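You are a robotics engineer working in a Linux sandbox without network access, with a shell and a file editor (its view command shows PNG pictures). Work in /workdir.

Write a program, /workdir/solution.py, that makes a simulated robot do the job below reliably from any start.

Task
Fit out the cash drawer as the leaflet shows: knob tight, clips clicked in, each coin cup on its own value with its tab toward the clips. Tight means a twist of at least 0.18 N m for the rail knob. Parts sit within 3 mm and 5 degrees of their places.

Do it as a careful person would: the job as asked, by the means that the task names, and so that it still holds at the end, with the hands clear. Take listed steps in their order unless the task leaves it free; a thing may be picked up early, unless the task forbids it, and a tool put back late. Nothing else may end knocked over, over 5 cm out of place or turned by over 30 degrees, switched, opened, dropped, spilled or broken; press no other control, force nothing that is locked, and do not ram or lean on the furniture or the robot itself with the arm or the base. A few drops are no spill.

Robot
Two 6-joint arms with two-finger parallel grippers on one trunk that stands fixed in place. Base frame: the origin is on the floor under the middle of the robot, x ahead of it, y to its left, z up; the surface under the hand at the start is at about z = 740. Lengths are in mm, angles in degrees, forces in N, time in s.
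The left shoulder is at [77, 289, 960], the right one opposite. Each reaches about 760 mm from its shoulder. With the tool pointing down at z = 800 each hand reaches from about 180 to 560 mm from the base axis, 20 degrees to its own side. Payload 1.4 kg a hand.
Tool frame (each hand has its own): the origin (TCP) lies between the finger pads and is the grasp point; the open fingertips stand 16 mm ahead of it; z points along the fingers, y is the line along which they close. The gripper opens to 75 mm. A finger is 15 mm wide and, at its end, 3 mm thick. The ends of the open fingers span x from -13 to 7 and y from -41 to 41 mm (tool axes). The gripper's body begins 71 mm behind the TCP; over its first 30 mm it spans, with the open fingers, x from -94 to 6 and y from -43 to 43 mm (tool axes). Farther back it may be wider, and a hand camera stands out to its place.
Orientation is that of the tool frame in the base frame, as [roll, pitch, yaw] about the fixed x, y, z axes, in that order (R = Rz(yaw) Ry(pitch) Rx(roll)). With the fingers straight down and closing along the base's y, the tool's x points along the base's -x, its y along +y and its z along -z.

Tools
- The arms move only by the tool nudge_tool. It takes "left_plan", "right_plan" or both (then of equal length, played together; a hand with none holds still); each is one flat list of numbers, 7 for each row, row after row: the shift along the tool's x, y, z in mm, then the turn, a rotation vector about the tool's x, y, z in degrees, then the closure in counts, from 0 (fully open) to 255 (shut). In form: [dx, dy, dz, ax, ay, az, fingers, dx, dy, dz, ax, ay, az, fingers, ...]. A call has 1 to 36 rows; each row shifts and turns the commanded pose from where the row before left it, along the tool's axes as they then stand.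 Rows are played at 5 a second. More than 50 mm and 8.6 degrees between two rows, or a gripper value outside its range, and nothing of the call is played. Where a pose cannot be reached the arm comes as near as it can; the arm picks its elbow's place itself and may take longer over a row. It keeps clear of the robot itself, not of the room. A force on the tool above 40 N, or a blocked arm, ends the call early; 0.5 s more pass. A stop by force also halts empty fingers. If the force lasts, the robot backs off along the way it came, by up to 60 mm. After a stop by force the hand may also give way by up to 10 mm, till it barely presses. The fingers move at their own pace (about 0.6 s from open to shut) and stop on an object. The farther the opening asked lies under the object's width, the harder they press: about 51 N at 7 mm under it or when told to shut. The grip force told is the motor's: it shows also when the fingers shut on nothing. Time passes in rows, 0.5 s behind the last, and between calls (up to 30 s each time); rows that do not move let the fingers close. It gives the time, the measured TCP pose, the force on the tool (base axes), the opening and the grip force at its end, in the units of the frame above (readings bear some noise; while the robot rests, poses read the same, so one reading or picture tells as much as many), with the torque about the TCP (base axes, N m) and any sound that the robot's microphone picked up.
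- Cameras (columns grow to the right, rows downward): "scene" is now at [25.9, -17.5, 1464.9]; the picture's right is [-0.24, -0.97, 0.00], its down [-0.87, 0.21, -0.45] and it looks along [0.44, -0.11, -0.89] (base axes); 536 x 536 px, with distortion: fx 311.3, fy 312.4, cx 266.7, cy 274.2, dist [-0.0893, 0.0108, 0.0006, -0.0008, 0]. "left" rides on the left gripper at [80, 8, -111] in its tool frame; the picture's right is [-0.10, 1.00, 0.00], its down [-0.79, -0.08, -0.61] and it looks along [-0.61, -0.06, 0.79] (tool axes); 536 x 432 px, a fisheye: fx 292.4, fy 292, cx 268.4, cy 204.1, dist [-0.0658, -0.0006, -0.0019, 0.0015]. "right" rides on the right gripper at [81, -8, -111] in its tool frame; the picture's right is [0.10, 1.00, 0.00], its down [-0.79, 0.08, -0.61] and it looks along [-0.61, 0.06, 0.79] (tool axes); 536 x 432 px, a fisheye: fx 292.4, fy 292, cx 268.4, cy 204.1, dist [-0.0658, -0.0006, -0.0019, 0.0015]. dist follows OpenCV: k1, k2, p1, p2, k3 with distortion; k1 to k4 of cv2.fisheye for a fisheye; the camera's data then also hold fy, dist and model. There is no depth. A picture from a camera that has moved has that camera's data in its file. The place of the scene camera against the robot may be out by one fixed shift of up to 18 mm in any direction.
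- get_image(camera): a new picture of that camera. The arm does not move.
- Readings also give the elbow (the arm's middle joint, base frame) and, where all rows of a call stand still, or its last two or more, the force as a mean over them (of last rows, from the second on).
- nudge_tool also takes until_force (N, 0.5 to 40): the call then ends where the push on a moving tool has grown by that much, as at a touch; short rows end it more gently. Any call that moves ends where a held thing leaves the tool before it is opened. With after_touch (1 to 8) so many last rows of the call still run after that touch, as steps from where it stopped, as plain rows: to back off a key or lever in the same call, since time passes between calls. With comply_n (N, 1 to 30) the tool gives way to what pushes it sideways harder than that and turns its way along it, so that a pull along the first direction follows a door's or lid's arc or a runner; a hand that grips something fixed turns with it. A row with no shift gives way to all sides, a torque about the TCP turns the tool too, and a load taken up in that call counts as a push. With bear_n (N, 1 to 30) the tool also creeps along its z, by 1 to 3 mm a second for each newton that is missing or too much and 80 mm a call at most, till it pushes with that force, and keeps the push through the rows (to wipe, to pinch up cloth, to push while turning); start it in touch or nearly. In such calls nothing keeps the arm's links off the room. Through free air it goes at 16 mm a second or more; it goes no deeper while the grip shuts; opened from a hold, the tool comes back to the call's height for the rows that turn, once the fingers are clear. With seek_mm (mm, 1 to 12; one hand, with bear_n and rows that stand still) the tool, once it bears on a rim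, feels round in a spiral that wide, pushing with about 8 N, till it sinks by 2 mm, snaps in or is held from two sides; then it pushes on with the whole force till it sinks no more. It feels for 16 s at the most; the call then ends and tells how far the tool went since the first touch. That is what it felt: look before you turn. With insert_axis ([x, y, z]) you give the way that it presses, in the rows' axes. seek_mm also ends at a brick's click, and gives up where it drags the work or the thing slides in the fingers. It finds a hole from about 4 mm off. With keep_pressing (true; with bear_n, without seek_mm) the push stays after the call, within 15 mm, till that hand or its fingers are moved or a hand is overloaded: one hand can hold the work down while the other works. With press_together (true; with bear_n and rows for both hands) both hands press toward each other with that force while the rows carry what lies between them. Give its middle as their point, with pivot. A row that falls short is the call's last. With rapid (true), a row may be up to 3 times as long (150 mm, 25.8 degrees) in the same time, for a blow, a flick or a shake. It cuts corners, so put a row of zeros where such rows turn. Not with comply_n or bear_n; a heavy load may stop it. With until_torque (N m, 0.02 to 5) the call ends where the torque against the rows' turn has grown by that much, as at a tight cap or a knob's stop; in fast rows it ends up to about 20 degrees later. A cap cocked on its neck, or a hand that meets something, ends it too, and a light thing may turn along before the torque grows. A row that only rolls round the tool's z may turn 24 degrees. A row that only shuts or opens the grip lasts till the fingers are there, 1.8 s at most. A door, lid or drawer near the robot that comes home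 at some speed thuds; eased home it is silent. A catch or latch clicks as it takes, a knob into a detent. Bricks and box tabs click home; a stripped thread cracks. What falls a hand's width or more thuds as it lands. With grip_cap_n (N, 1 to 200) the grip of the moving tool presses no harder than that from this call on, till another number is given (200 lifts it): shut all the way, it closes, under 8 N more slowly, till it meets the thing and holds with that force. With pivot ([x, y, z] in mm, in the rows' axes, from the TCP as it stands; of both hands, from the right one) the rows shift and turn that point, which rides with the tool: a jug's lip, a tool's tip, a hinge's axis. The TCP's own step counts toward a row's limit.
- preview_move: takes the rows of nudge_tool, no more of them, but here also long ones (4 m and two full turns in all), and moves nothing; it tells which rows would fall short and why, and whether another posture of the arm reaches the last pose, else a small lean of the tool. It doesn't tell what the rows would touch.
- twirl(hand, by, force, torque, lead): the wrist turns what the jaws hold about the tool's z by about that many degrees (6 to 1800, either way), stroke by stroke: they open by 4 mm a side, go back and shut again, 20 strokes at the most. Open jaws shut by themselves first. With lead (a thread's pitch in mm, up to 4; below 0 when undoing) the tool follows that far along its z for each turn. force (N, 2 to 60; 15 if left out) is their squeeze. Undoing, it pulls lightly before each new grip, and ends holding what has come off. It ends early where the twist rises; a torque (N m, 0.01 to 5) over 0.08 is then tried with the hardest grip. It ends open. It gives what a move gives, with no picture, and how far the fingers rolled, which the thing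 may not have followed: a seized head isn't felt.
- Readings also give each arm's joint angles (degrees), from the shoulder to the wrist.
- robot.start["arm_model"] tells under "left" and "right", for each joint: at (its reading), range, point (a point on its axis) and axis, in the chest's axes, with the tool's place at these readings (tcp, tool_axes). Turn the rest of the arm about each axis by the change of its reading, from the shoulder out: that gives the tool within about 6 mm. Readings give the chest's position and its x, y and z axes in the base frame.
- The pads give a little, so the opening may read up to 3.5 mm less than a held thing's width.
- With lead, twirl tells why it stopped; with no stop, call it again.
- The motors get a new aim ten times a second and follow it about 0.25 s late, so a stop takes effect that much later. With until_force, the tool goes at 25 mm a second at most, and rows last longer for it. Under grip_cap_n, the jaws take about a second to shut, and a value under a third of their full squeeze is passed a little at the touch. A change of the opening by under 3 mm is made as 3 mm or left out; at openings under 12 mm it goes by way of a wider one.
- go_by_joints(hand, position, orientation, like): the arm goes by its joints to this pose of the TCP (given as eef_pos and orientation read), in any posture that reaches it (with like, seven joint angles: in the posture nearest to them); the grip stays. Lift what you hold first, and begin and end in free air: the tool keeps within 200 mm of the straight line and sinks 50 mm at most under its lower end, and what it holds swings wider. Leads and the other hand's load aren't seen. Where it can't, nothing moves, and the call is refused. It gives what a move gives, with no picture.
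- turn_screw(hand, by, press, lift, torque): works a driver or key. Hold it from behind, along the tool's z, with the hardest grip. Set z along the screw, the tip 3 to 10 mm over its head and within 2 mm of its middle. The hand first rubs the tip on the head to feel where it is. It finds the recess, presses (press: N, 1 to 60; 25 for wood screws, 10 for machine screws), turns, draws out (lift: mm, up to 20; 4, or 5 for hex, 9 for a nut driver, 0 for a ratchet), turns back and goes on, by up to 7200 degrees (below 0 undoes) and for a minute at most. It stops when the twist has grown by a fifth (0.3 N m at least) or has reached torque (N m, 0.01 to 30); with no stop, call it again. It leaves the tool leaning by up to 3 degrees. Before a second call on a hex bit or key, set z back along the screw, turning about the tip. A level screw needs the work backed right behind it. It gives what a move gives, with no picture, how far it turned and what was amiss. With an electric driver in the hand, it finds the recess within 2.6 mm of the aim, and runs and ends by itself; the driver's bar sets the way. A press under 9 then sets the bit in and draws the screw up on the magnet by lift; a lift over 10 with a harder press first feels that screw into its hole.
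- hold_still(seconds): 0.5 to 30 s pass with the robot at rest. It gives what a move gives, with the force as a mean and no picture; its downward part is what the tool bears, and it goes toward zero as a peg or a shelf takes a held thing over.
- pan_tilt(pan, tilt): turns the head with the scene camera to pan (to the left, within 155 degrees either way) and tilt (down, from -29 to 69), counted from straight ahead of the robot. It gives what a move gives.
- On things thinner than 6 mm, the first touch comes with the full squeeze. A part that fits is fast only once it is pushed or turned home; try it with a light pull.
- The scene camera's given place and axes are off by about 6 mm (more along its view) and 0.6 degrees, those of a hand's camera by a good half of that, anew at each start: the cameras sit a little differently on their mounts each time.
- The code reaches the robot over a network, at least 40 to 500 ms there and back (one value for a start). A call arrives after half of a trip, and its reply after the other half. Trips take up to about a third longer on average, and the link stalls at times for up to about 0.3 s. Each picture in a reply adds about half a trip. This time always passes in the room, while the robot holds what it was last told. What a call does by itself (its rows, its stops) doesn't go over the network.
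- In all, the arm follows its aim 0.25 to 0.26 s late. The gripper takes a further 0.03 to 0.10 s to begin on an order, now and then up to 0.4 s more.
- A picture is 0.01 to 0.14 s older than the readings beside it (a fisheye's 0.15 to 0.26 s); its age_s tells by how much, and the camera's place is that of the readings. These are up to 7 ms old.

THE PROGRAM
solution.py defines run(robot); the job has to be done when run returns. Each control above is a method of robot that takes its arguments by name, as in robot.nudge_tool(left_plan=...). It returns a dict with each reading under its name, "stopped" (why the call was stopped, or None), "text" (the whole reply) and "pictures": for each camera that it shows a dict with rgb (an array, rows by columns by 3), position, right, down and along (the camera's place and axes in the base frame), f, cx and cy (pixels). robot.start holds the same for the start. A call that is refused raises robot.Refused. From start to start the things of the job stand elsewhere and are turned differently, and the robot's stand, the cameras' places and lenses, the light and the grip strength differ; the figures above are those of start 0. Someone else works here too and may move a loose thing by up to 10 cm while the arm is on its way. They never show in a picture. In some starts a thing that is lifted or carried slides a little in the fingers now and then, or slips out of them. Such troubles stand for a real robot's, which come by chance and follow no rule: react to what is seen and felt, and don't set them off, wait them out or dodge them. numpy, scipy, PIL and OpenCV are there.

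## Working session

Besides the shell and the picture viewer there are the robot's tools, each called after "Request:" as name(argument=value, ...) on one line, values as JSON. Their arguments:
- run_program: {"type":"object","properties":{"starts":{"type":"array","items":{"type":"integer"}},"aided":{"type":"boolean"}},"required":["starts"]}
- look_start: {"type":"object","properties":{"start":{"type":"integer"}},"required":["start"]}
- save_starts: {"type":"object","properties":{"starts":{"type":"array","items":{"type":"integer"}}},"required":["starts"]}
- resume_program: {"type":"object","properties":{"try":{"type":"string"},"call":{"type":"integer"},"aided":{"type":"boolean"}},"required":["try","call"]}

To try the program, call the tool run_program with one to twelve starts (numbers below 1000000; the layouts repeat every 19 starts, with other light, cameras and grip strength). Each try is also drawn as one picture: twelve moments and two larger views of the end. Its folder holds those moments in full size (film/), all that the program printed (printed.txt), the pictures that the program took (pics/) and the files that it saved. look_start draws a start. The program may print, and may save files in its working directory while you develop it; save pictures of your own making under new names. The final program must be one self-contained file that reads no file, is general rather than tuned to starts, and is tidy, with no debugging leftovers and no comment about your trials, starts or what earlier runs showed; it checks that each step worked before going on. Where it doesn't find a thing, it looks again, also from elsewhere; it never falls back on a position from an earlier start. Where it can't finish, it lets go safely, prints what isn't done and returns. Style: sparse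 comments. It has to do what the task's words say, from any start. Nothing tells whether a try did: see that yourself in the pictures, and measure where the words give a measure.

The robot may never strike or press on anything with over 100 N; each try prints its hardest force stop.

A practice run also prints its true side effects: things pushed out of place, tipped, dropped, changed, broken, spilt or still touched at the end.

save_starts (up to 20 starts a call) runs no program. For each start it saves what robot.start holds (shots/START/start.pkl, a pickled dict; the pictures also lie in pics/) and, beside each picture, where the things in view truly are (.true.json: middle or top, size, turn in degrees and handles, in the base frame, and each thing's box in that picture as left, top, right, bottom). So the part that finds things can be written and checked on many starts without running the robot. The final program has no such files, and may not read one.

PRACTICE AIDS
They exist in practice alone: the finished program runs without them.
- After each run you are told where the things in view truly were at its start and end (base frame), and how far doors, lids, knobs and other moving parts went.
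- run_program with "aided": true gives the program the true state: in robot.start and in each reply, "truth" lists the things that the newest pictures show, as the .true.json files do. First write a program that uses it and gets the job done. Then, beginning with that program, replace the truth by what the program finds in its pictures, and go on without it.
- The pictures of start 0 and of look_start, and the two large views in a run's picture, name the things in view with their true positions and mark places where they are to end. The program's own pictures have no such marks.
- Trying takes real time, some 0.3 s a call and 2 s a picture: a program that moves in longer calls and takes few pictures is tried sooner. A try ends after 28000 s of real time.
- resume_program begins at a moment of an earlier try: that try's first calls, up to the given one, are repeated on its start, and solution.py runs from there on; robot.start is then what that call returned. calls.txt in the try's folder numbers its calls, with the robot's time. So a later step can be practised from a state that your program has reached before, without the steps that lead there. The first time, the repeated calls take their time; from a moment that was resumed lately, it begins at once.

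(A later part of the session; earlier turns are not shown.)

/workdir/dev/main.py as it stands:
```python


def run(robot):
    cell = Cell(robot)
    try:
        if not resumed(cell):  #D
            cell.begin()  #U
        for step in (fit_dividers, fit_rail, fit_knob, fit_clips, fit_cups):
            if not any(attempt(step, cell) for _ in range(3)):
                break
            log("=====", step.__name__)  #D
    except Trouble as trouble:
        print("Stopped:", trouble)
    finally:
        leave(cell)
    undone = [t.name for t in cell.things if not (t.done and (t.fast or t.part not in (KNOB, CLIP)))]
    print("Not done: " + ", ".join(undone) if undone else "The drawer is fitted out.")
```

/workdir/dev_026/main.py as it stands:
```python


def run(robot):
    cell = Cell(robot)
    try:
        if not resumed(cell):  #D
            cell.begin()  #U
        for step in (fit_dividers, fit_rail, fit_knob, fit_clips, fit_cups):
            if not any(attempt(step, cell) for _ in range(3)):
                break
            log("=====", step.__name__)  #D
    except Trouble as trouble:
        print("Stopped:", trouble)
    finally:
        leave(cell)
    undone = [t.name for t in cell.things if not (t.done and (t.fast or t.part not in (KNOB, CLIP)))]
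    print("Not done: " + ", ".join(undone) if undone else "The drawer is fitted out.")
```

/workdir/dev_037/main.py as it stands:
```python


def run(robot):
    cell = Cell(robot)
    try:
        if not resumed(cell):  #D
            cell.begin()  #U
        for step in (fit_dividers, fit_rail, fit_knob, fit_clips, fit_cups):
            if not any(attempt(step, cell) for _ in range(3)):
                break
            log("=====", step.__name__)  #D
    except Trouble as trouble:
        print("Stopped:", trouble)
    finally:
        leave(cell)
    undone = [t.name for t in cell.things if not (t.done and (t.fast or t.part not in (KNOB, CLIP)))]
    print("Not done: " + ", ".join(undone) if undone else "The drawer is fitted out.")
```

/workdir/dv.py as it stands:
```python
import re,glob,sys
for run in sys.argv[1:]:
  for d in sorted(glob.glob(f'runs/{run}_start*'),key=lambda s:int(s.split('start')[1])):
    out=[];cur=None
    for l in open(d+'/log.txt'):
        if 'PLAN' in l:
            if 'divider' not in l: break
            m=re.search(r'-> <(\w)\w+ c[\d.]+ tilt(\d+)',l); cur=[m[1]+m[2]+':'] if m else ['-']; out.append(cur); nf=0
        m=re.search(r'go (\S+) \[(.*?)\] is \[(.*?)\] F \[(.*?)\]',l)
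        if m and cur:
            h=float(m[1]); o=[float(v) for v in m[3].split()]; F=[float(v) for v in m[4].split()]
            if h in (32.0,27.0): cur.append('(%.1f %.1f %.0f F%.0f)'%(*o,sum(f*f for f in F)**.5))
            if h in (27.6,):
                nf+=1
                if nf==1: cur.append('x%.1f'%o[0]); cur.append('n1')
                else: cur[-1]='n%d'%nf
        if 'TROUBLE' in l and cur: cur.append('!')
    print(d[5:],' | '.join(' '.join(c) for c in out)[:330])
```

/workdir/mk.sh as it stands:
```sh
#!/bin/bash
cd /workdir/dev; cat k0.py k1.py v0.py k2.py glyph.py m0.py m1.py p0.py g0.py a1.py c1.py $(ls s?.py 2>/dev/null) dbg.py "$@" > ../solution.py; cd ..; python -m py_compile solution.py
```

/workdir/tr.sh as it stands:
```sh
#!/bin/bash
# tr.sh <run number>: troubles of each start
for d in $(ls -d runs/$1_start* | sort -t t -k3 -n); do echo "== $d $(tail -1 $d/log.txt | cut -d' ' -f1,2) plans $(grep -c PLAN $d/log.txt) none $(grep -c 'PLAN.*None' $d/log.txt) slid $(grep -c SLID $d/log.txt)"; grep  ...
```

```bash
cd /workdir && (ALL=1 timeout 550 python tp5.py cup 3 14 > v/c1.txt 2>/dev/null &  timeout 500 python tp5.py clip 2 30 > v/c2.txt 2>/dev/null; wait); cat v/c1.txt v/c2.txt | cut -c1-170
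```

```text
0 L15 red cup at [ -31. -124.   64.] up[1.  0.1 0.1]
     7s r c0.6 t7 at[14. -0. 42.] s0 g48 e76/72 -> l c0.6 t0 at[-22.  16.  16.] s0 g18 e75/73 PASS goal
1 L3 blue cup at [-102. -194.   23.] up[-1. -0.  0.]
     7s r c1.5 t2 at[-14.  -0.  15.] s-90 g38 e123/121 -> l c1.0 t30 at[21. -2. 40.] s0 g20 e60/57 PASS goal
2 L14 grey cup at [ -9. -67.  60.] up[ 0.6 -0.4 -0.7]
     5s r c1.5 t46 at[ -0. -20.  20.] s0 g62 e76/73 -> l c0.7 t0 at[21.  7. 39.] s0 g20 e76/73 PASS goal
3 L5 blue cup at [  12. -318.   65.] up[ 0.  -1.  -0.1]
     3s r c1.1 t52 at[21.  6. 37.] s0 g20 e137/135 -> r c1.0 t45 at[21.  6. 37.] s0 g20 e114/113 STOP [-117. -316.    0.] up[0. 0. 1.]
     0s r c0.3 t0 at[21. -0. 35.] s0 g20 e128/126 -> r c0.6 t0 at[21. -0. 35.] s0 g20 e72/69 goal
4 L11 white cup at [-63.  32.  69.] up[0.  1.  0.1]
     3s r c0.9 t42 at[21. -6. 37.] s-0 g20 e67/65 -> r c0.9 t45 at[21. -6. 37.] s0 g20 e64/62 STOP [-81. 244.   0.] up[0. 0. 1.]
     0s l c0.3 t0 at[21. -0. 35.] s0 g20 e136/133 -> l c0.5 t0 at[21. -0. 35.] s0 g20 e98/95 goal
5 L16 orange cup at [-115. -249.   35.] up[0. 1. 0.]
     5s r c0.5 t36 at[21. -6. 38.] s0 g20 e116/115 -> r c1.3 t52 at[21. -6. 38.] s0 g20 e76/75 STOP [ 63. 244.   0.] up[0. 0. 1.]
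     0s l c0.1 t0 at[21. -0. 35.] s0 g20 e110/107 -> l c0.1 t0 at[21. -0. 35.] s0 g20 e119/116 goal
6 L9 white cup at [47. -7. 60.] up[ 0.7  0.4 -0.5]
     9s r c1.8 t42 at[-5. 31. 15.] snan g46 e59/55 -> l c0.5 t0 at[21. -0. 39.] s0 g20 e59/54 PASS goal
7 L10 white cup at [-26. 123.  55.] up[ 0.6  0.5 -0.7]
     5s r c1.3 t37 at[-0. 22. 22.] s-0 g62 e60/56 -> l c1.1 t30 at[21. -2. 40.] s0 g20 e121/118 PASS goal
8 L0 yellow cup at [-160. -280.   37.] up[-0.3 -0.9  0.1]
     0s r c0.7 t42 at[21.  6. 37.] s0 g20 e109/109 -> r c1.2 t45 at[21.  6. 37.] s0 g20 e143/140 goal
9 L14 yellow cup at [ -88. -250.   23.] up[-1.  0.  0.]
     4s r c1.1 t2 at[-14.   0.  15.] s90 g46 e117/114 -> l c0.1 t0 at[21. -0. 35.] s0 g20 e66/62 PASS goal
10 L5 white cup at [  46. -144.   74.] up[-0.9 -0.5 -0.1]
     4s r c1.3 t8 at[ 5. 33. 15.] s90 g46 e58/54 -> l c0.5 t7 at[21.  1. 39.] s0 g20 e74/71 PASS goal
11 L17 yellow cup at [-100. -212.   35.] up[-0.  1.  0.]
     4s r c1.1 t8 at[ 1. 26. 15.] s90 g46 e132/128 -> l c0.1 t0 at[21. -0. 35.] s0 g20 e73/70 PASS goal
12 L6 red cup at [ 20. -73.  71.] up[-0.8 -0.3  0.5]
     1s r c1.8 t47 at[22. -0. 39.] s-0 g48 e97/96 -> r c0.2 t15 at[22.  0. 39.] s0 g48 e121/118 goal
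13 L5 purple cup at [ -93. -112.   53.] up[ 0.5 -0.2 -0.8]
     4s l c2.8 t57 at[ -5. -31.  15.] s-90 g38 e120/120 -> r c0.4 t0 at[21.  7. 35.] s0 g20 e88/85 PASS goal
cup [1, 1, 1, 2, 2, 2, 1, 1, 1, 1, 1, 1, 1, 1]
14 L4 clip at [155. -47.  50.] up[ 0.4 -0.1  0.9]
     4s NONE !!!!!!
15 L8 clip at [132. -75.  65.] up[ 0.7  0.  -0.7]
     6s NONE !!!!!!
23 L1 clip at [ 96. 373.  16.] up[ 0.6 -0.5 -0.7]
     5s NONE !!!!!!
clip [1, 1, 2, 1, 1, 1, 1, 1, 1, 1, 1, 2, 1, 1, 0, 0, 2, 1, 1, 1, 1, 1, 1, 0, 1, 1, 1, 1, 1, 1]
```

```bash
cd /workdir && ./mk.sh main.py && (timeout 560 python tp3.py 0 1 2 3 4 5 6 7 8 9 > v/p1.txt 2>&1 & timeout 560 python tp3.py 10 11 12 13 14 15 16 17 18 > v/p2.txt 2>&1; wait); grep -c . v/p1.txt v/p2.txt; grep -E "NONE|Error|==" v/p1.txt v/p2.txt | cut -c1-150 | tr '\n' ' '
```

```text
v/p1.txt:39
v/p2.txt:20
v/p1.txt:== layout 0 [ 372. -139.] v/p1.txt:== layout 1 [ 319. -131.] v/p1.txt:== layout 2 [471.   4.] v/p1.txt:== layout 3 [419. -43.] v/p1.txt:== layout 4 [413. -29.] v/p1.txt:== layout 5 [463.  14.] v/p1.txt:== layout 6 [320. -25.] v/p1.txt:== layout 7 [475. -34.] v/p1.txt:== layout 8 [414. -97.] v/p1.txt:== layout 9 [ 417. -149.] v/p2.txt:== layout 10 [428.  72.] v/p2.txt:== layout 11 [429.  10.] v/p2.txt:== layout 12 [379.  47.] v/p2.txt:== layout 13 [363. -89.] v/p2.txt:== layout 14 [427.  20.] v/p2.txt:== layout 15 [433.   6.] v/p2.txt:== layout 16 [335. -49.] v/p2.txt:== layout 17 [317. -40.] v/p2.txt:== layout 18 [372. -46.] 
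```

Request:
run_program(starts=[22,25,26,27,28,29,30,31,32,35,36,37], aided=true)

```text
start 22: the program ran to its end; ended at 780 s after 538 calls; force stops 0; side effects: none; picture: runs/039_start22/film.png
truly, at the start (base frame, mm): note divider middle [340.0, 175.0, 774.0], turned -90.0 degrees; note divider middle [340.0, 215.0, 774.0], turned -90.0 degrees; note divider middle [340.0, 255.0, 774.0], turned -90.0 degrees; clip rail middle [425.0, 360.0, 767.0], turned 0.0 degrees; coin cup middle [471.0, -424.0, 780.0], turned 101.0 degrees; coin cup middle [385.0, -275.0, 780.0], turned -90.0 degrees; coin cup middle [567.0, -385.0, 780.0], turned -11.0 degrees; coin cup middle [305.0, -275.0, 780.0], turned -90.0 degrees; coin cup middle [299.0, -487.0, 775.0], turned -178.0 degrees; coin cup middle [547.0, -303.0, 780.0], turned -27.0 degrees; coin cup middle [305.0, -380.0, 780.0], turned -90.0 degrees; coin cup middle [465.0, -275.0, 780.0], turned -90.0 degrees; rail knob middle [388.0, 316.0, 767.0], turned -5.0 degrees; note clip middle [525.0, 304.0, 787.0], turned -90.0 degrees; note clip middle [524.0, 260.0, 787.0], turned -90.0 degrees; note clip middle [525.0, 216.0, 787.0], turned -90.0 degrees
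truly, at the end (base frame, mm): note divider middle [466.0, -116.0, 778.0], turned -90.0 degrees; note divider middle [466.0, -41.0, 778.0], turned -90.0 degrees; note divider middle [466.0, 35.0, 778.0], turned -90.0 degrees; clip rail middle [540.0, -41.0, 803.0], turned -90.0 degrees; coin cup middle [374.0, 73.0, 784.0], turned -90.0 degrees; coin cup middle [374.0, -3.0, 784.0], turned -90.0 degrees; coin cup middle [373.0, -78.0, 784.0], turned -91.0 degrees; coin cup middle [374.0, -155.0, 784.0], turned -90.0 degrees; coin cup middle [322.0, 71.0, 784.0], turned -90.0 degrees; coin cup middle [321.0, -3.0, 784.0], turned -90.0 degrees; coin cup middle [322.0, -78.0, 784.0], turned -90.0 degrees; coin cup middle [323.0, -154.0, 784.0], turned -90.0 degrees; rail knob middle [540.0, -40.0, 821.0], turned -79.0 degrees; note clip middle [504.0, 72.0, 794.0], turned -90.0 degrees; note clip middle [504.0, -4.0, 794.0], turned -90.0 degrees; note clip middle [504.0, -78.0, 794.0], turned -90.0 degrees
The drawer is fitted out.

start 25: the program ran to its end; ended at 830 s after 514 calls; force stops 0; side effects: none; picture: runs/039_start25/film.png
truly, at the start (base frame, mm): note divider middle [240.0, 175.0, 774.0], turned -90.0 degrees; note divider middle [240.0, 215.0, 774.0], turned -90.0 degrees; note divider middle [240.0, 255.0, 774.0], turned -90.0 degrees; clip rail middle [325.0, 360.0, 767.0], turned 0.0 degrees; coin cup middle [395.0, -387.0, 780.0], turned -157.0 degrees; coin cup middle [282.0, -314.0, 780.0], turned -130.0 degrees; coin cup middle [432.0, -484.0, 777.0], turned -113.0 degrees; coin cup middle [205.0, -275.0, 780.0], turned -90.0 degrees; coin cup middle [299.0, -523.0, 763.0], turned 174.0 degrees; coin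 cup middle [479.0, -277.0, 780.0], turned -172.0 degrees; coin cup middle [216.0, -438.0, 780.0], turned -62.0 degrees; coin cup middle [365.0, -275.0, 780.0], turned -90.0 degrees; rail knob middle [235.0, 305.0, 767.0], turned -90.0 degrees; note clip middle [425.0, 304.0, 787.0], turned -90.0 degrees; note clip middle [424.0, 260.0, 787.0], turned -90.0 degrees; note clip middle [425.0, 216.0, 787.0], turned -90.0 degrees
truly, at the end (base frame, mm): note divider middle [366.0, -114.0, 778.0], turned 90.0 degrees; note divider middle [366.0, -40.0, 778.0], turned -90.0 degrees; note divider middle [365.0, 35.0, 778.0], turned -90.0 degrees; clip rail middle [440.0, -40.0, 803.0], turned -90.0 degrees; coin cup middle [273.0, 72.0, 784.0], turned -90.0 degrees; coin cup middle [273.0, -2.0, 784.0], turned -90.0 degrees; coin cup middle [274.0, -78.0, 784.0], turned -90.0 degrees; coin cup middle [274.0, -153.0, 784.0], turned -90.0 degrees; coin cup middle [221.0, 73.0, 784.0], turned -90.0 degrees; coin cup middle [222.0, -2.0, 784.0], turned -90.0 degrees; coin cup middle [222.0, -77.0, 784.0], turned -91.0 degrees; coin cup middle [223.0, -151.0, 784.0], turned -90.0 degrees; rail knob middle [439.0, -40.0, 821.0], turned -38.0 degrees; note clip middle [404.0, 72.0, 794.0], turned -90.0 degrees; note clip middle [404.0, -3.0, 794.0], turned -89.0 degrees; note clip middle [404.0, -77.0, 794.0], turned -90.0 degrees
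The drawer is fitted out.

start 26: the program ran to its end; ended at 832 s after 588 calls; force stops 0; side effects: none; picture: runs/039_start26/film.png
truly, at the start (base frame, mm): note divider middle [390.0, 175.0, 774.0], turned -90.0 degrees; note divider middle [390.0, 215.0, 774.0], turned -90.0 degrees; note divider middle [390.0, 255.0, 774.0], turned -90.0 degrees; clip rail middle [475.0, 360.0, 767.0], turned 0.0 degrees; coin cup middle [515.0, -380.0, 780.0], turned -90.0 degrees; coin cup middle [440.0, -303.0, 780.0], turned -4.0 degrees; coin cup middle [436.0, -486.0, 776.0], turned 50.0 degrees; coin cup middle [355.0, -275.0, 780.0], turned -90.0 degrees; coin cup middle [394.0, -382.0, 780.0], turned -161.0 degrees; coin cup middle [591.0, -307.0, 780.0], turned -73.0 degrees; coin cup middle [613.0, -404.0, 780.0], turned -3.0 degrees; coin cup middle [515.0, -275.0, 780.0], turned -90.0 degrees; rail knob middle [385.0, 305.0, 767.0], turned -90.0 degrees; note clip middle [575.0, 304.0, 787.0], turned -90.0 degrees; note clip middle [574.0, 260.0, 787.0], turned -90.0 degrees; note clip middle [575.0, 216.0, 787.0], turned -90.0 degrees
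truly, at the end (base frame, mm): note divider middle [516.0, -115.0, 778.0], turned -90.0 degrees; note divider middle [516.0, -40.0, 778.0], turned -90.0 degrees; note divider middle [516.0, 35.0, 778.0], turned -90.0 degrees; clip rail middle [590.0, -40.0, 803.0], turned -90.0 degrees; coin cup middle [424.0, 74.0, 784.0], turned -90.0 degrees; coin cup middle [424.0, -3.0, 784.0], turned -89.0 degrees; coin cup middle [424.0, -77.0, 784.0], turned -90.0 degrees; coin cup middle [423.0, -153.0, 784.0], turned -90.0 degrees; coin cup middle [372.0, 74.0, 784.0], turned -90.0 degrees; coin cup middle [372.0, -2.0, 784.0], turned -90.0 degrees; coin cup middle [372.0, -78.0, 784.0], turned -90.0 degrees; coin cup middle [372.0, -152.0, 784.0], turned -90.0 degrees; rail knob middle [590.0, -40.0, 821.0], turned -155.0 degrees; note clip middle [554.0, 72.0, 794.0], turned -89.0 degrees; note clip middle [554.0, -2.0, 794.0], turned -90.0 degrees; note clip middle [554.0, -78.0, 794.0], turned -88.0 degrees
The drawer is fitted out.

start 27: the program ran to its end; ended at 896 s after 538 calls; force stops 0; side effects: none; picture: runs/039_start27/film.png
truly, at the start (base frame, mm): note divider middle [340.0, 125.0, 774.0], turned -90.0 degrees; note divider middle [340.0, 165.0, 774.0], turned -90.0 degrees; note divider middle [340.0, 205.0, 774.0], turned -90.0 degrees; clip rail middle [425.0, 310.0, 767.0], turned 0.0 degrees; coin cup middle [435.0, -532.0, 777.0], turned 22.0 degrees; coin cup middle [385.0, -325.0, 780.0], turned -90.0 degrees; coin cup middle [545.0, -430.0, 780.0], turned -90.0 degrees; coin cup middle [306.0, -304.0, 780.0], turned -52.0 degrees; coin cup middle [385.0, -430.0, 780.0], turned -90.0 degrees; coin cup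 middle [475.0, -327.0, 780.0], turned -135.0 degrees; coin cup middle [300.0, -483.0, 780.0], turned 126.0 degrees; coin cup middle [604.0, -506.0, 777.0], turned -7.0 degrees; rail knob middle [434.0, 218.0, 767.0], turned 82.0 degrees; note clip middle [525.0, 254.0, 787.0], turned -90.0 degrees; note clip middle [524.0, 210.0, 787.0], turned -90.0 degrees; note clip middle [459.0, 115.0, 764.0], turned -50.0 degrees
truly, at the end (base frame, mm): note divider middle [466.0, -165.0, 778.0], turned -90.0 degrees; note divider middle [466.0, -90.0, 778.0], turned -90.0 degrees; note divider middle [466.0, -15.0, 778.0], turned -90.0 degrees; clip rail middle [540.0, -90.0, 803.0], turned -90.0 degrees; coin cup middle [374.0, 23.0, 784.0], turned -90.0 degrees; coin cup middle [374.0, -53.0, 784.0], turned -90.0 degrees; coin cup middle [374.0, -128.0, 784.0], turned -90.0 degrees; coin cup middle [372.0, -203.0, 784.0], turned -90.0 degrees; coin cup middle [321.0, 24.0, 784.0], turned -90.0 degrees; coin cup middle [322.0, -52.0, 784.0], turned -90.0 degrees; coin cup middle [322.0, -127.0, 784.0], turned -90.0 degrees; coin cup middle [321.0, -202.0, 784.0], turned -90.0 degrees; rail knob middle [540.0, -90.0, 821.0], turned 30.0 degrees; note clip middle [504.0, 22.0, 794.0], turned -90.0 degrees; note clip middle [504.0, -52.0, 794.0], turned -90.0 degrees; note clip middle [504.0, -128.0, 794.0], turned -90.0 degrees
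The drawer is fitted out.

start 28: the program ran to its end; ended at 777 s after 508 calls; force stops 1, the hardest at 43 N; side effects: none; picture: runs/039_start28/film.png
truly, at the start (base frame, mm): note divider middle [340.0, 75.0, 774.0], turned -90.0 degrees; note divider middle [340.0, 115.0, 774.0], turned -90.0 degrees; note divider middle [340.0, 155.0, 774.0], turned -90.0 degrees; clip rail middle [425.0, 260.0, 767.0], turned 0.0 degrees; coin cup middle [580.0, -363.0, 780.0], turned -53.0 degrees; coin cup middle [342.0, -581.0, 778.0], turned 85.0 degrees; coin cup middle [567.0, -514.0, 780.0], turned -143.0 degrees; coin cup middle [305.0, -375.0, 780.0], turned -90.0 degrees; coin cup middle [371.0, -455.0, 780.0], turned -92.0 degrees; coin cup middle [455.0, -587.0, 776.0], turned -52.0 degrees; coin cup middle [305.0, -480.0, 780.0], turned -90.0 degrees; coin cup middle [420.0, -350.0, 780.0], turned 118.0 degrees; rail knob middle [295.0, 216.0, 767.0], turned -22.0 degrees; note clip middle [525.0, 204.0, 787.0], turned -90.0 degrees; note clip middle [524.0, 160.0, 787.0], turned -90.0 degrees; note clip middle [525.0, 116.0, 787.0], turned -90.0 degrees
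truly, at the end (base frame, mm): note divider middle [466.0, -215.0, 778.0], turned -90.0 degrees; note divider middle [466.0, -140.0, 778.0], turned -90.0 degrees; note divider middle [466.0, -65.0, 778.0], turned -90.0 degrees; clip rail middle [540.0, -140.0, 803.0], turned -90.0 degrees; coin cup middle [374.0, -26.0, 784.0], turned -90.0 degrees; coin cup middle [374.0, -102.0, 784.0], turned -90.0 degrees; coin cup middle [374.0, -178.0, 784.0], turned -90.0 degrees; coin cup middle [374.0, -252.0, 784.0], turned -90.0 degrees; coin cup middle [322.0, -28.0, 784.0], turned -90.0 degrees; coin cup middle [322.0, -103.0, 784.0], turned -90.0 degrees; coin cup middle [323.0, -177.0, 784.0], turned -90.0 degrees; coin cup middle [323.0, -253.0, 784.0], turned -90.0 degrees; rail knob middle [540.0, -140.0, 821.0], turned -92.0 degrees; note clip middle [503.0, -28.0, 794.0], turned -90.0 degrees; note clip middle [504.0, -103.0, 794.0], turned -90.0 degrees; note clip middle [504.0, -178.0, 794.0], turned -90.0 degrees
The drawer is fitted out.

start 29: the program ran to its end; ended at 1021 s after 650 calls; force stops 0; side effects: none; picture: runs/039_start29/film.png
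truly, at the start (base frame, mm): note divider middle [340.0, 275.0, 774.0], turned -90.0 degrees; note divider middle [340.0, 315.0, 774.0], turned -90.0 degrees; note divider middle [340.0, 355.0, 774.0], turned -90.0 degrees; clip rail middle [425.0, 460.0, 767.0], turned 0.0 degrees; coin cup middle [461.0, -381.0, 778.0], turned -95.0 degrees; coin cup middle [402.0, -189.0, 780.0], turned 89.0 degrees; coin cup middle [473.0, -274.0, 780.0], turned 111.0 degrees; coin cup middle [305.0, -175.0, 780.0], turned -90.0 degrees; coin cup middle [558.0, -324.0, 780.0], turned 1.0 degrees; coin cup middle [580.0, -155.0, 780.0], turned -52.0 degrees; coin cup middle [298.0, -266.0, 780.0], turned 119.0 degrees; coin cup middle [465.0, -175.0, 780.0], turned -90.0 degrees; rail knob middle [335.0, 405.0, 767.0], turned -90.0 degrees; note clip middle [525.0, 404.0, 787.0], turned -90.0 degrees; note clip middle [564.0, 239.0, 760.0], turned -74.0 degrees; note clip middle [479.0, 294.0, 764.0], turned 135.0 degrees
truly, at the end (base frame, mm): note divider middle [466.0, -15.0, 780.0], turned -90.0 degrees; note divider middle [465.0, 60.0, 782.0], turned -90.0 degrees; note divider middle [465.0, 135.0, 784.0], turned -90.0 degrees; clip rail middle [539.0, 59.0, 807.0], turned -90.0 degrees; coin cup middle [373.0, 172.0, 791.0], turned -90.0 degrees; coin cup middle [374.0, 97.0, 789.0], turned -90.0 degrees; coin cup middle [374.0, 22.0, 787.0], turned -90.0 degrees; coin cup middle [374.0, -53.0, 785.0], turned -90.0 degrees; coin cup middle [322.0, 174.0, 791.0], turned -91.0 degrees; coin cup middle [322.0, 98.0, 789.0], turned -90.0 degrees; coin cup middle [323.0, 23.0, 787.0], turned -90.0 degrees; coin cup middle [322.0, -54.0, 785.0], turned -90.0 degrees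; rail knob middle [540.0, 59.0, 825.0], turned 167.0 degrees; note clip middle [503.0, 172.0, 801.0], turned -90.0 degrees; note clip middle [504.0, -53.0, 795.0], turned -90.0 degrees; note clip middle [503.0, 97.0, 799.0], turned -90.0 degrees
The drawer is fitted out.

start 30: the program ran to its end; ended at 811 s after 505 calls; force stops 0; side effects: none; picture: runs/039_start30/film.png
truly, at the start (base frame, mm): note divider middle [340.0, 225.0, 774.0], turned -90.0 degrees; note divider middle [340.0, 265.0, 774.0], turned -90.0 degrees; note divider middle [340.0, 305.0, 774.0], turned -90.0 degrees; clip rail middle [425.0, 410.0, 767.0], turned 0.0 degrees; coin cup middle [465.0, -330.0, 780.0], turned -90.0 degrees; coin cup middle [550.0, -398.0, 780.0], turned -134.0 degrees; coin cup middle [461.0, -435.0, 777.0], turned -82.0 degrees; coin cup middle [305.0, -225.0, 780.0], turned -90.0 degrees; coin cup middle [385.0, -330.0, 780.0], turned -90.0 degrees; coin cup middle [558.0, -217.0, 780.0], turned 158.0 degrees; coin cup middle [309.0, -371.0, 780.0], turned 108.0 degrees; coin cup middle [415.0, -222.0, 780.0], turned 66.0 degrees; rail knob middle [445.0, 338.0, 767.0], turned 87.0 degrees; note clip middle [525.0, 354.0, 787.0], turned -90.0 degrees; note clip middle [524.0, 310.0, 787.0], turned -90.0 degrees; note clip middle [525.0, 266.0, 787.0], turned -90.0 degrees
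truly, at the end (base frame, mm): note divider middle [466.0, -65.0, 778.0], turned -90.0 degrees; note divider middle [466.0, 10.0, 778.0], turned -90.0 degrees; note divider middle [466.0, 84.0, 778.0], turned -90.0 degrees; clip rail middle [540.0, 9.0, 803.0], turned -90.0 degrees; coin cup middle [374.0, 123.0, 784.0], turned -89.0 degrees; coin cup middle [374.0, 48.0, 784.0], turned -90.0 degrees; coin cup middle [374.0, -28.0, 784.0], turned -90.0 degrees; coin cup middle [374.0, -103.0, 784.0], turned -90.0 degrees; coin cup middle [323.0, 123.0, 784.0], turned -90.0 degrees; coin cup middle [322.0, 47.0, 784.0], turned -90.0 degrees; coin cup middle [322.0, -27.0, 784.0], turned -90.0 degrees; coin cup middle [322.0, -102.0, 784.0], turned -90.0 degrees; rail knob middle [540.0, 10.0, 821.0], turned 34.0 degrees; note clip middle [504.0, 122.0, 794.0], turned -90.0 degrees; note clip middle [504.0, 47.0, 794.0], turned -90.0 degrees; note clip middle [504.0, -28.0, 794.0], turned -90.0 degrees
The drawer is fitted out.

start 31: the program ran to its end; ended at 757 s after 501 calls; force stops 0; side effects: none; picture: runs/039_start31/film.png
truly, at the start (base frame, mm): note divider middle [290.0, 275.0, 774.0], turned -90.0 degrees; note divider middle [290.0, 315.0, 774.0], turned -90.0 degrees; note divider middle [290.0, 355.0, 774.0], turned -90.0 degrees; clip rail middle [375.0, 460.0, 767.0], turned 0.0 degrees; coin cup middle [526.0, -371.0, 780.0], turned -32.0 degrees; coin cup middle [289.0, -164.0, 780.0], turned -44.0 degrees; coin cup middle [514.0, -274.0, 780.0], turned 58.0 degrees; coin cup middle [255.0, -270.0, 780.0], turned 24.0 degrees; coin cup middle [399.0, -324.0, 780.0], turned 51.0 degrees; coin cup middle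 [503.0, -142.0, 780.0], turned 24.0 degrees; coin cup middle [260.0, -385.0, 777.0], turned 30.0 degrees; coin cup middle [415.0, -175.0, 780.0], turned -90.0 degrees; rail knob middle [593.0, 205.0, 753.0], turned -42.0 degrees; note clip middle [475.0, 404.0, 787.0], turned -90.0 degrees; note clip middle [474.0, 360.0, 787.0], turned -90.0 degrees; note clip middle [475.0, 316.0, 787.0], turned -90.0 degrees
truly, at the end (base frame, mm): note divider middle [416.0, -16.0, 778.0], turned -90.0 degrees; note divider middle [416.0, 60.0, 778.0], turned -90.0 degrees; note divider middle [415.0, 135.0, 778.0], turned -90.0 degrees; clip rail middle [490.0, 60.0, 803.0], turned -90.0 degrees; coin cup middle [324.0, 173.0, 784.0], turned -90.0 degrees; coin cup middle [323.0, 98.0, 784.0], turned -90.0 degrees; coin cup middle [324.0, 22.0, 784.0], turned -90.0 degrees; coin cup middle [322.0, -53.0, 784.0], turned -90.0 degrees; coin cup middle [272.0, 174.0, 784.0], turned -89.0 degrees; coin cup middle [271.0, 97.0, 784.0], turned -90.0 degrees; coin cup middle [271.0, 23.0, 784.0], turned -90.0 degrees; coin cup middle [272.0, -52.0, 784.0], turned -90.0 degrees; rail knob middle [490.0, 60.0, 821.0], turned 90.0 degrees; note clip middle [454.0, 172.0, 794.0], turned -89.0 degrees; note clip middle [454.0, 97.0, 794.0], turned -90.0 degrees; note clip middle [454.0, 22.0, 794.0], turned -90.0 degrees
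The drawer is fitted out.

start 32: the program ran to its end; ended at 827 s after 484 calls; force stops 0; side effects: none; picture: runs/039_start32/film.png
truly, at the start (base frame, mm): note divider middle [290.0, 125.0, 774.0], turned -90.0 degrees; note divider middle [290.0, 165.0, 774.0], turned -90.0 degrees; note divider middle [290.0, 205.0, 774.0], turned -90.0 degrees; clip rail middle [375.0, 310.0, 767.0], turned 0.0 degrees; coin cup middle [526.0, -510.0, 780.0], turned 173.0 degrees; coin cup middle [335.0, -325.0, 780.0], turned -90.0 degrees; coin cup middle [424.0, -536.0, 776.0], turned 129.0 degrees; coin cup middle [298.0, -520.0, 780.0], turned 34.0 degrees; coin cup middle [352.0, -430.0, 780.0], turned -150.0 degrees; coin cup middle [536.0, -343.0, 780.0], turned 169.0 degrees; coin cup middle [257.0, -325.0, 780.0], turned 128.0 degrees; coin cup middle [449.0, -389.0, 780.0], turned -104.0 degrees; rail knob middle [384.0, 237.0, 767.0], turned -161.0 degrees; note clip middle [475.0, 254.0, 787.0], turned -90.0 degrees; note clip middle [474.0, 210.0, 787.0], turned -90.0 degrees; note clip middle [475.0, 166.0, 787.0], turned -90.0 degrees
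truly, at the end (base frame, mm): note divider middle [416.0, -165.0, 778.0], turned -90.0 degrees; note divider middle [415.0, -90.0, 778.0], turned 90.0 degrees; note divider middle [415.0, -15.0, 778.0], turned -90.0 degrees; clip rail middle [490.0, -90.0, 803.0], turned -90.0 degrees; coin cup middle [323.0, 24.0, 784.0], turned -90.0 degrees; coin cup middle [324.0, -53.0, 784.0], turned -90.0 degrees; coin cup middle [323.0, -128.0, 784.0], turned -91.0 degrees; coin cup middle [323.0, -204.0, 784.0], turned -91.0 degrees; coin cup middle [271.0, 22.0, 784.0], turned -90.0 degrees; coin cup middle [271.0, -53.0, 784.0], turned -90.0 degrees; coin cup middle [272.0, -128.0, 784.0], turned -91.0 degrees; coin cup middle [272.0, -203.0, 784.0], turned -90.0 degrees; rail knob middle [490.0, -90.0, 821.0], turned 119.0 degrees; note clip middle [454.0, 23.0, 794.0], turned -90.0 degrees; note clip middle [454.0, -52.0, 794.0], turned -90.0 degrees; note clip middle [454.0, -127.0, 794.0], turned -90.0 degrees
The drawer is fitted out.

start 35: the program ran to its end; ended at 734 s after 502 calls; force stops 0; side effects: none; picture: runs/039_start35/film.png
truly, at the start (base frame, mm): note divider middle [240.0, 175.0, 774.0], turned -90.0 degrees; note divider middle [240.0, 215.0, 774.0], turned -90.0 degrees; note divider middle [240.0, 255.0, 774.0], turned -90.0 degrees; clip rail middle [325.0, 360.0, 767.0], turned 0.0 degrees; coin cup middle [365.0, -380.0, 780.0], turned -90.0 degrees; coin cup middle [300.0, -243.0, 780.0], turned 156.0 degrees; coin cup middle [476.0, -401.0, 780.0], turned -36.0 degrees; coin cup middle [205.0, -275.0, 780.0], turned -90.0 degrees; coin cup middle [235.0, -368.0, 780.0], turned 63.0 degrees; coin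 cup middle [507.0, -251.0, 776.0], turned 49.0 degrees; coin cup middle [279.0, -489.0, 774.0], turned -4.0 degrees; coin cup middle [408.0, -258.0, 780.0], turned -7.0 degrees; rail knob middle [334.0, 254.0, 767.0], turned -46.0 degrees; note clip middle [425.0, 304.0, 787.0], turned -90.0 degrees; note clip middle [424.0, 260.0, 787.0], turned -90.0 degrees; note clip middle [425.0, 216.0, 787.0], turned -90.0 degrees
truly, at the end (base frame, mm): note divider middle [366.0, -115.0, 778.0], turned -90.0 degrees; note divider middle [366.0, -40.0, 778.0], turned -90.0 degrees; note divider middle [366.0, 35.0, 778.0], turned -90.0 degrees; clip rail middle [440.0, -40.0, 803.0], turned -90.0 degrees; coin cup middle [273.0, 73.0, 784.0], turned -90.0 degrees; coin cup middle [274.0, -2.0, 784.0], turned -90.0 degrees; coin cup middle [273.0, -78.0, 784.0], turned -90.0 degrees; coin cup middle [274.0, -154.0, 784.0], turned -90.0 degrees; coin cup middle [221.0, 74.0, 784.0], turned -90.0 degrees; coin cup middle [223.0, -3.0, 784.0], turned -90.0 degrees; coin cup middle [221.0, -78.0, 784.0], turned -90.0 degrees; coin cup middle [222.0, -152.0, 784.0], turned -90.0 degrees; rail knob middle [439.0, -40.0, 821.0], turned -103.0 degrees; note clip middle [403.0, 73.0, 794.0], turned -90.0 degrees; note clip middle [404.0, -3.0, 794.0], turned -90.0 degrees; note clip middle [404.0, -77.0, 794.0], turned -90.0 degrees
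The drawer is fitted out.

start 36: the program ran to its end; ended at 704 s after 474 calls; force stops 0; side effects: none; picture: runs/039_start36/film.png
truly, at the start (base frame, mm): note divider middle [240.0, 175.0, 774.0], turned -90.0 degrees; note divider middle [240.0, 215.0, 774.0], turned -90.0 degrees; note divider middle [240.0, 255.0, 774.0], turned -90.0 degrees; clip rail middle [325.0, 360.0, 767.0], turned 0.0 degrees; coin cup middle [365.0, -380.0, 780.0], turned -90.0 degrees; coin cup middle [285.0, -275.0, 780.0], turned -90.0 degrees; coin cup middle [472.0, -401.0, 780.0], turned 54.0 degrees; coin cup middle [273.0, -485.0, 777.0], turned -144.0 degrees; coin cup middle [285.0, -380.0, 780.0], turned -90.0 degrees; coin cup middle [477.0, -274.0, 780.0], turned -148.0 degrees; coin cup middle [205.0, -380.0, 780.0], turned -90.0 degrees; coin cup middle [365.0, -275.0, 780.0], turned -90.0 degrees; rail knob middle [294.0, 309.0, 767.0], turned 135.0 degrees; note clip middle [425.0, 304.0, 787.0], turned -90.0 degrees; note clip middle [424.0, 260.0, 787.0], turned -90.0 degrees; note clip middle [425.0, 216.0, 787.0], turned -90.0 degrees
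truly, at the end (base frame, mm): note divider middle [365.0, -115.0, 778.0], turned -90.0 degrees; note divider middle [365.0, -40.0, 778.0], turned -90.0 degrees; note divider middle [365.0, 35.0, 778.0], turned -90.0 degrees; clip rail middle [440.0, -40.0, 803.0], turned -90.0 degrees; coin cup middle [273.0, 74.0, 784.0], turned -91.0 degrees; coin cup middle [273.0, -2.0, 784.0], turned -90.0 degrees; coin cup middle [274.0, -77.0, 784.0], turned -90.0 degrees; coin cup middle [273.0, -152.0, 784.0], turned -90.0 degrees; coin cup middle [220.0, 73.0, 784.0], turned -90.0 degrees; coin cup middle [221.0, -1.0, 784.0], turned -90.0 degrees; coin cup middle [221.0, -77.0, 784.0], turned -90.0 degrees; coin cup middle [222.0, -152.0, 784.0], turned -91.0 degrees; rail knob middle [439.0, -40.0, 821.0], turned 7.0 degrees; note clip middle [404.0, 73.0, 794.0], turned -90.0 degrees; note clip middle [404.0, -2.0, 794.0], turned -90.0 degrees; note clip middle [404.0, -77.0, 794.0], turned -90.0 degrees
The drawer is fitted out.

start 37: the program ran to its end; ended at 753 s after 486 calls; force stops 0; side effects: none; picture: runs/039_start37/film.png
truly, at the start (base frame, mm): note divider middle [290.0, 175.0, 774.0], turned -90.0 degrees; note divider middle [290.0, 215.0, 774.0], turned -90.0 degrees; note divider middle [290.0, 255.0, 774.0], turned -90.0 degrees; clip rail middle [375.0, 360.0, 767.0], turned 0.0 degrees; coin cup middle [508.0, -483.0, 777.0], turned -50.0 degrees; coin cup middle [332.0, -285.0, 780.0], turned 6.0 degrees; coin cup middle [427.0, -370.0, 780.0], turned 136.0 degrees; coin cup middle [255.0, -275.0, 780.0], turned -90.0 degrees; coin cup middle [332.0, -483.0, 777.0], turned -123.0 degrees; coin cup middle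 [536.0, -285.0, 780.0], turned -104.0 degrees; coin cup middle [255.0, -380.0, 780.0], turned -90.0 degrees; coin cup middle [456.0, -247.0, 780.0], turned 177.0 degrees; rail knob middle [311.0, 310.0, 767.0], turned 169.0 degrees; note clip middle [475.0, 304.0, 787.0], turned -90.0 degrees; note clip middle [474.0, 260.0, 787.0], turned -90.0 degrees; note clip middle [475.0, 216.0, 787.0], turned -90.0 degrees
truly, at the end (base frame, mm): note divider middle [415.0, -115.0, 778.0], turned 90.0 degrees; note divider middle [416.0, -41.0, 778.0], turned -90.0 degrees; note divider middle [416.0, 35.0, 778.0], turned -90.0 degrees; clip rail middle [490.0, -40.0, 803.0], turned -90.0 degrees; coin cup middle [323.0, 72.0, 784.0], turned -90.0 degrees; coin cup middle [323.0, -4.0, 784.0], turned -90.0 degrees; coin cup middle [324.0, -78.0, 784.0], turned -91.0 degrees; coin cup middle [323.0, -153.0, 784.0], turned -90.0 degrees; coin cup middle [271.0, 73.0, 784.0], turned -90.0 degrees; coin cup middle [272.0, -2.0, 784.0], turned -90.0 degrees; coin cup middle [271.0, -77.0, 784.0], turned -90.0 degrees; coin cup middle [271.0, -152.0, 784.0], turned -90.0 degrees; rail knob middle [490.0, -40.0, 821.0], turned 59.0 degrees; note clip middle [454.0, 72.0, 794.0], turned -89.0 degrees; note clip middle [454.0, -3.0, 794.0], turned -90.0 degrees; note clip middle [453.0, -78.0, 794.0], turned -90.0 degrees
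The drawer is fitted out.
```

```bash
cd /workdir && ./tr.sh 039; python dv.py 039
```

```text
== runs/039_start22 774 #537 plans 18 none 0 slid 0
    1x TROUBLE divider it sticks in the slots  #54
== runs/039_start25 824 #513 plans 20 none 0 slid 0
    2x TROUBLE divider it is not in sight  #37 #41
== runs/039_start26 827 #587 plans 19 none 0 slid 2
== runs/039_start27 892 #537 plans 19 none 0 slid 2
== runs/039_start28 773 #507 plans 18 none 0 slid 2
    1x STOP right stopped in row 1 (right hand): the force on the tool passed its limit at 43 N   #279
== runs/039_start29 1017 #649 plans 26 none 1 slid 1
    2x TROUBLE the fingers missed it  #212 #229
    1x TROUBLE it is not on the stud  #233
    1x PLAN clip None  #339
    1x TROUBLE clip the fingers missed it  #349
    1x TROUBLE clip the other hand can't make it out  #439
== runs/039_start30 806 #504 plans 18 none 0 slid 0
== runs/039_start31 751 #500 plans 18 none 0 slid 1
== runs/039_start32 822 #483 plans 17 none 0 slid 1
== runs/039_start35 728 #500 plans 20 none 0 slid 0
    1x STOP right ["right hand out of reach, approached as far as the arm can: row 2 (row 2: the arm would meet the r  #308
    1x TROUBLE blue cup it found no way there; nothing moved  #309
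    1x STOP right ["right hand out of reach, approached as far as the arm can: row 1 (row 1: the arm would meet the r  #457
== runs/039_start36 700 #473 plans 17 none 0 slid 0
== runs/039_start37 747 #485 plans 17 none 0 slid 0
039_start22 r38: x0.2 n5 ! | r37: x0.3 n6 | l22: x-0.2 n1 | l8: x0.8 n1
039_start25 r15: ! | r15: ! | r8: x0.1 n1 | l0: x0.3 n1 | l0: x0.4 n1
039_start26 l45: x0.8 n1 | l30: x0.1 n1 | l22: x-0.8 n1
039_start27 r22: x0.6 n4 | l38: x-0.2 n2 | l15: x0.8 n1
039_start28 r8: x-0.0 n5 | r15: x0.8 n4 | l22: x0.2 n1
039_start29 l15: x-0.2 n1 | l8: x0.4 n1 | l0: x1.0 n1
039_start30 l22: x1.5 n4 | l15: x0.2 n1 | l8: x0.6 n1
039_start31 l8: x0.3 n1 | l0: x1.0 n1 | l0: x1.2 n1
039_start32 r8: x0.7 n5 | r8: x0.7 n1 | l8: x0.3 n1
039_start35 r15: x0.5 n5 | l0: x1.0 n1 | l0: x-0.3 n1
039_start36 l8: x1.0 n2 | l0: x0.7 n1 | l0: x0.8 n1
039_start37 r15: x1.3 n1 | l8: x0.8 n1 | l8: x0.2 n1
```

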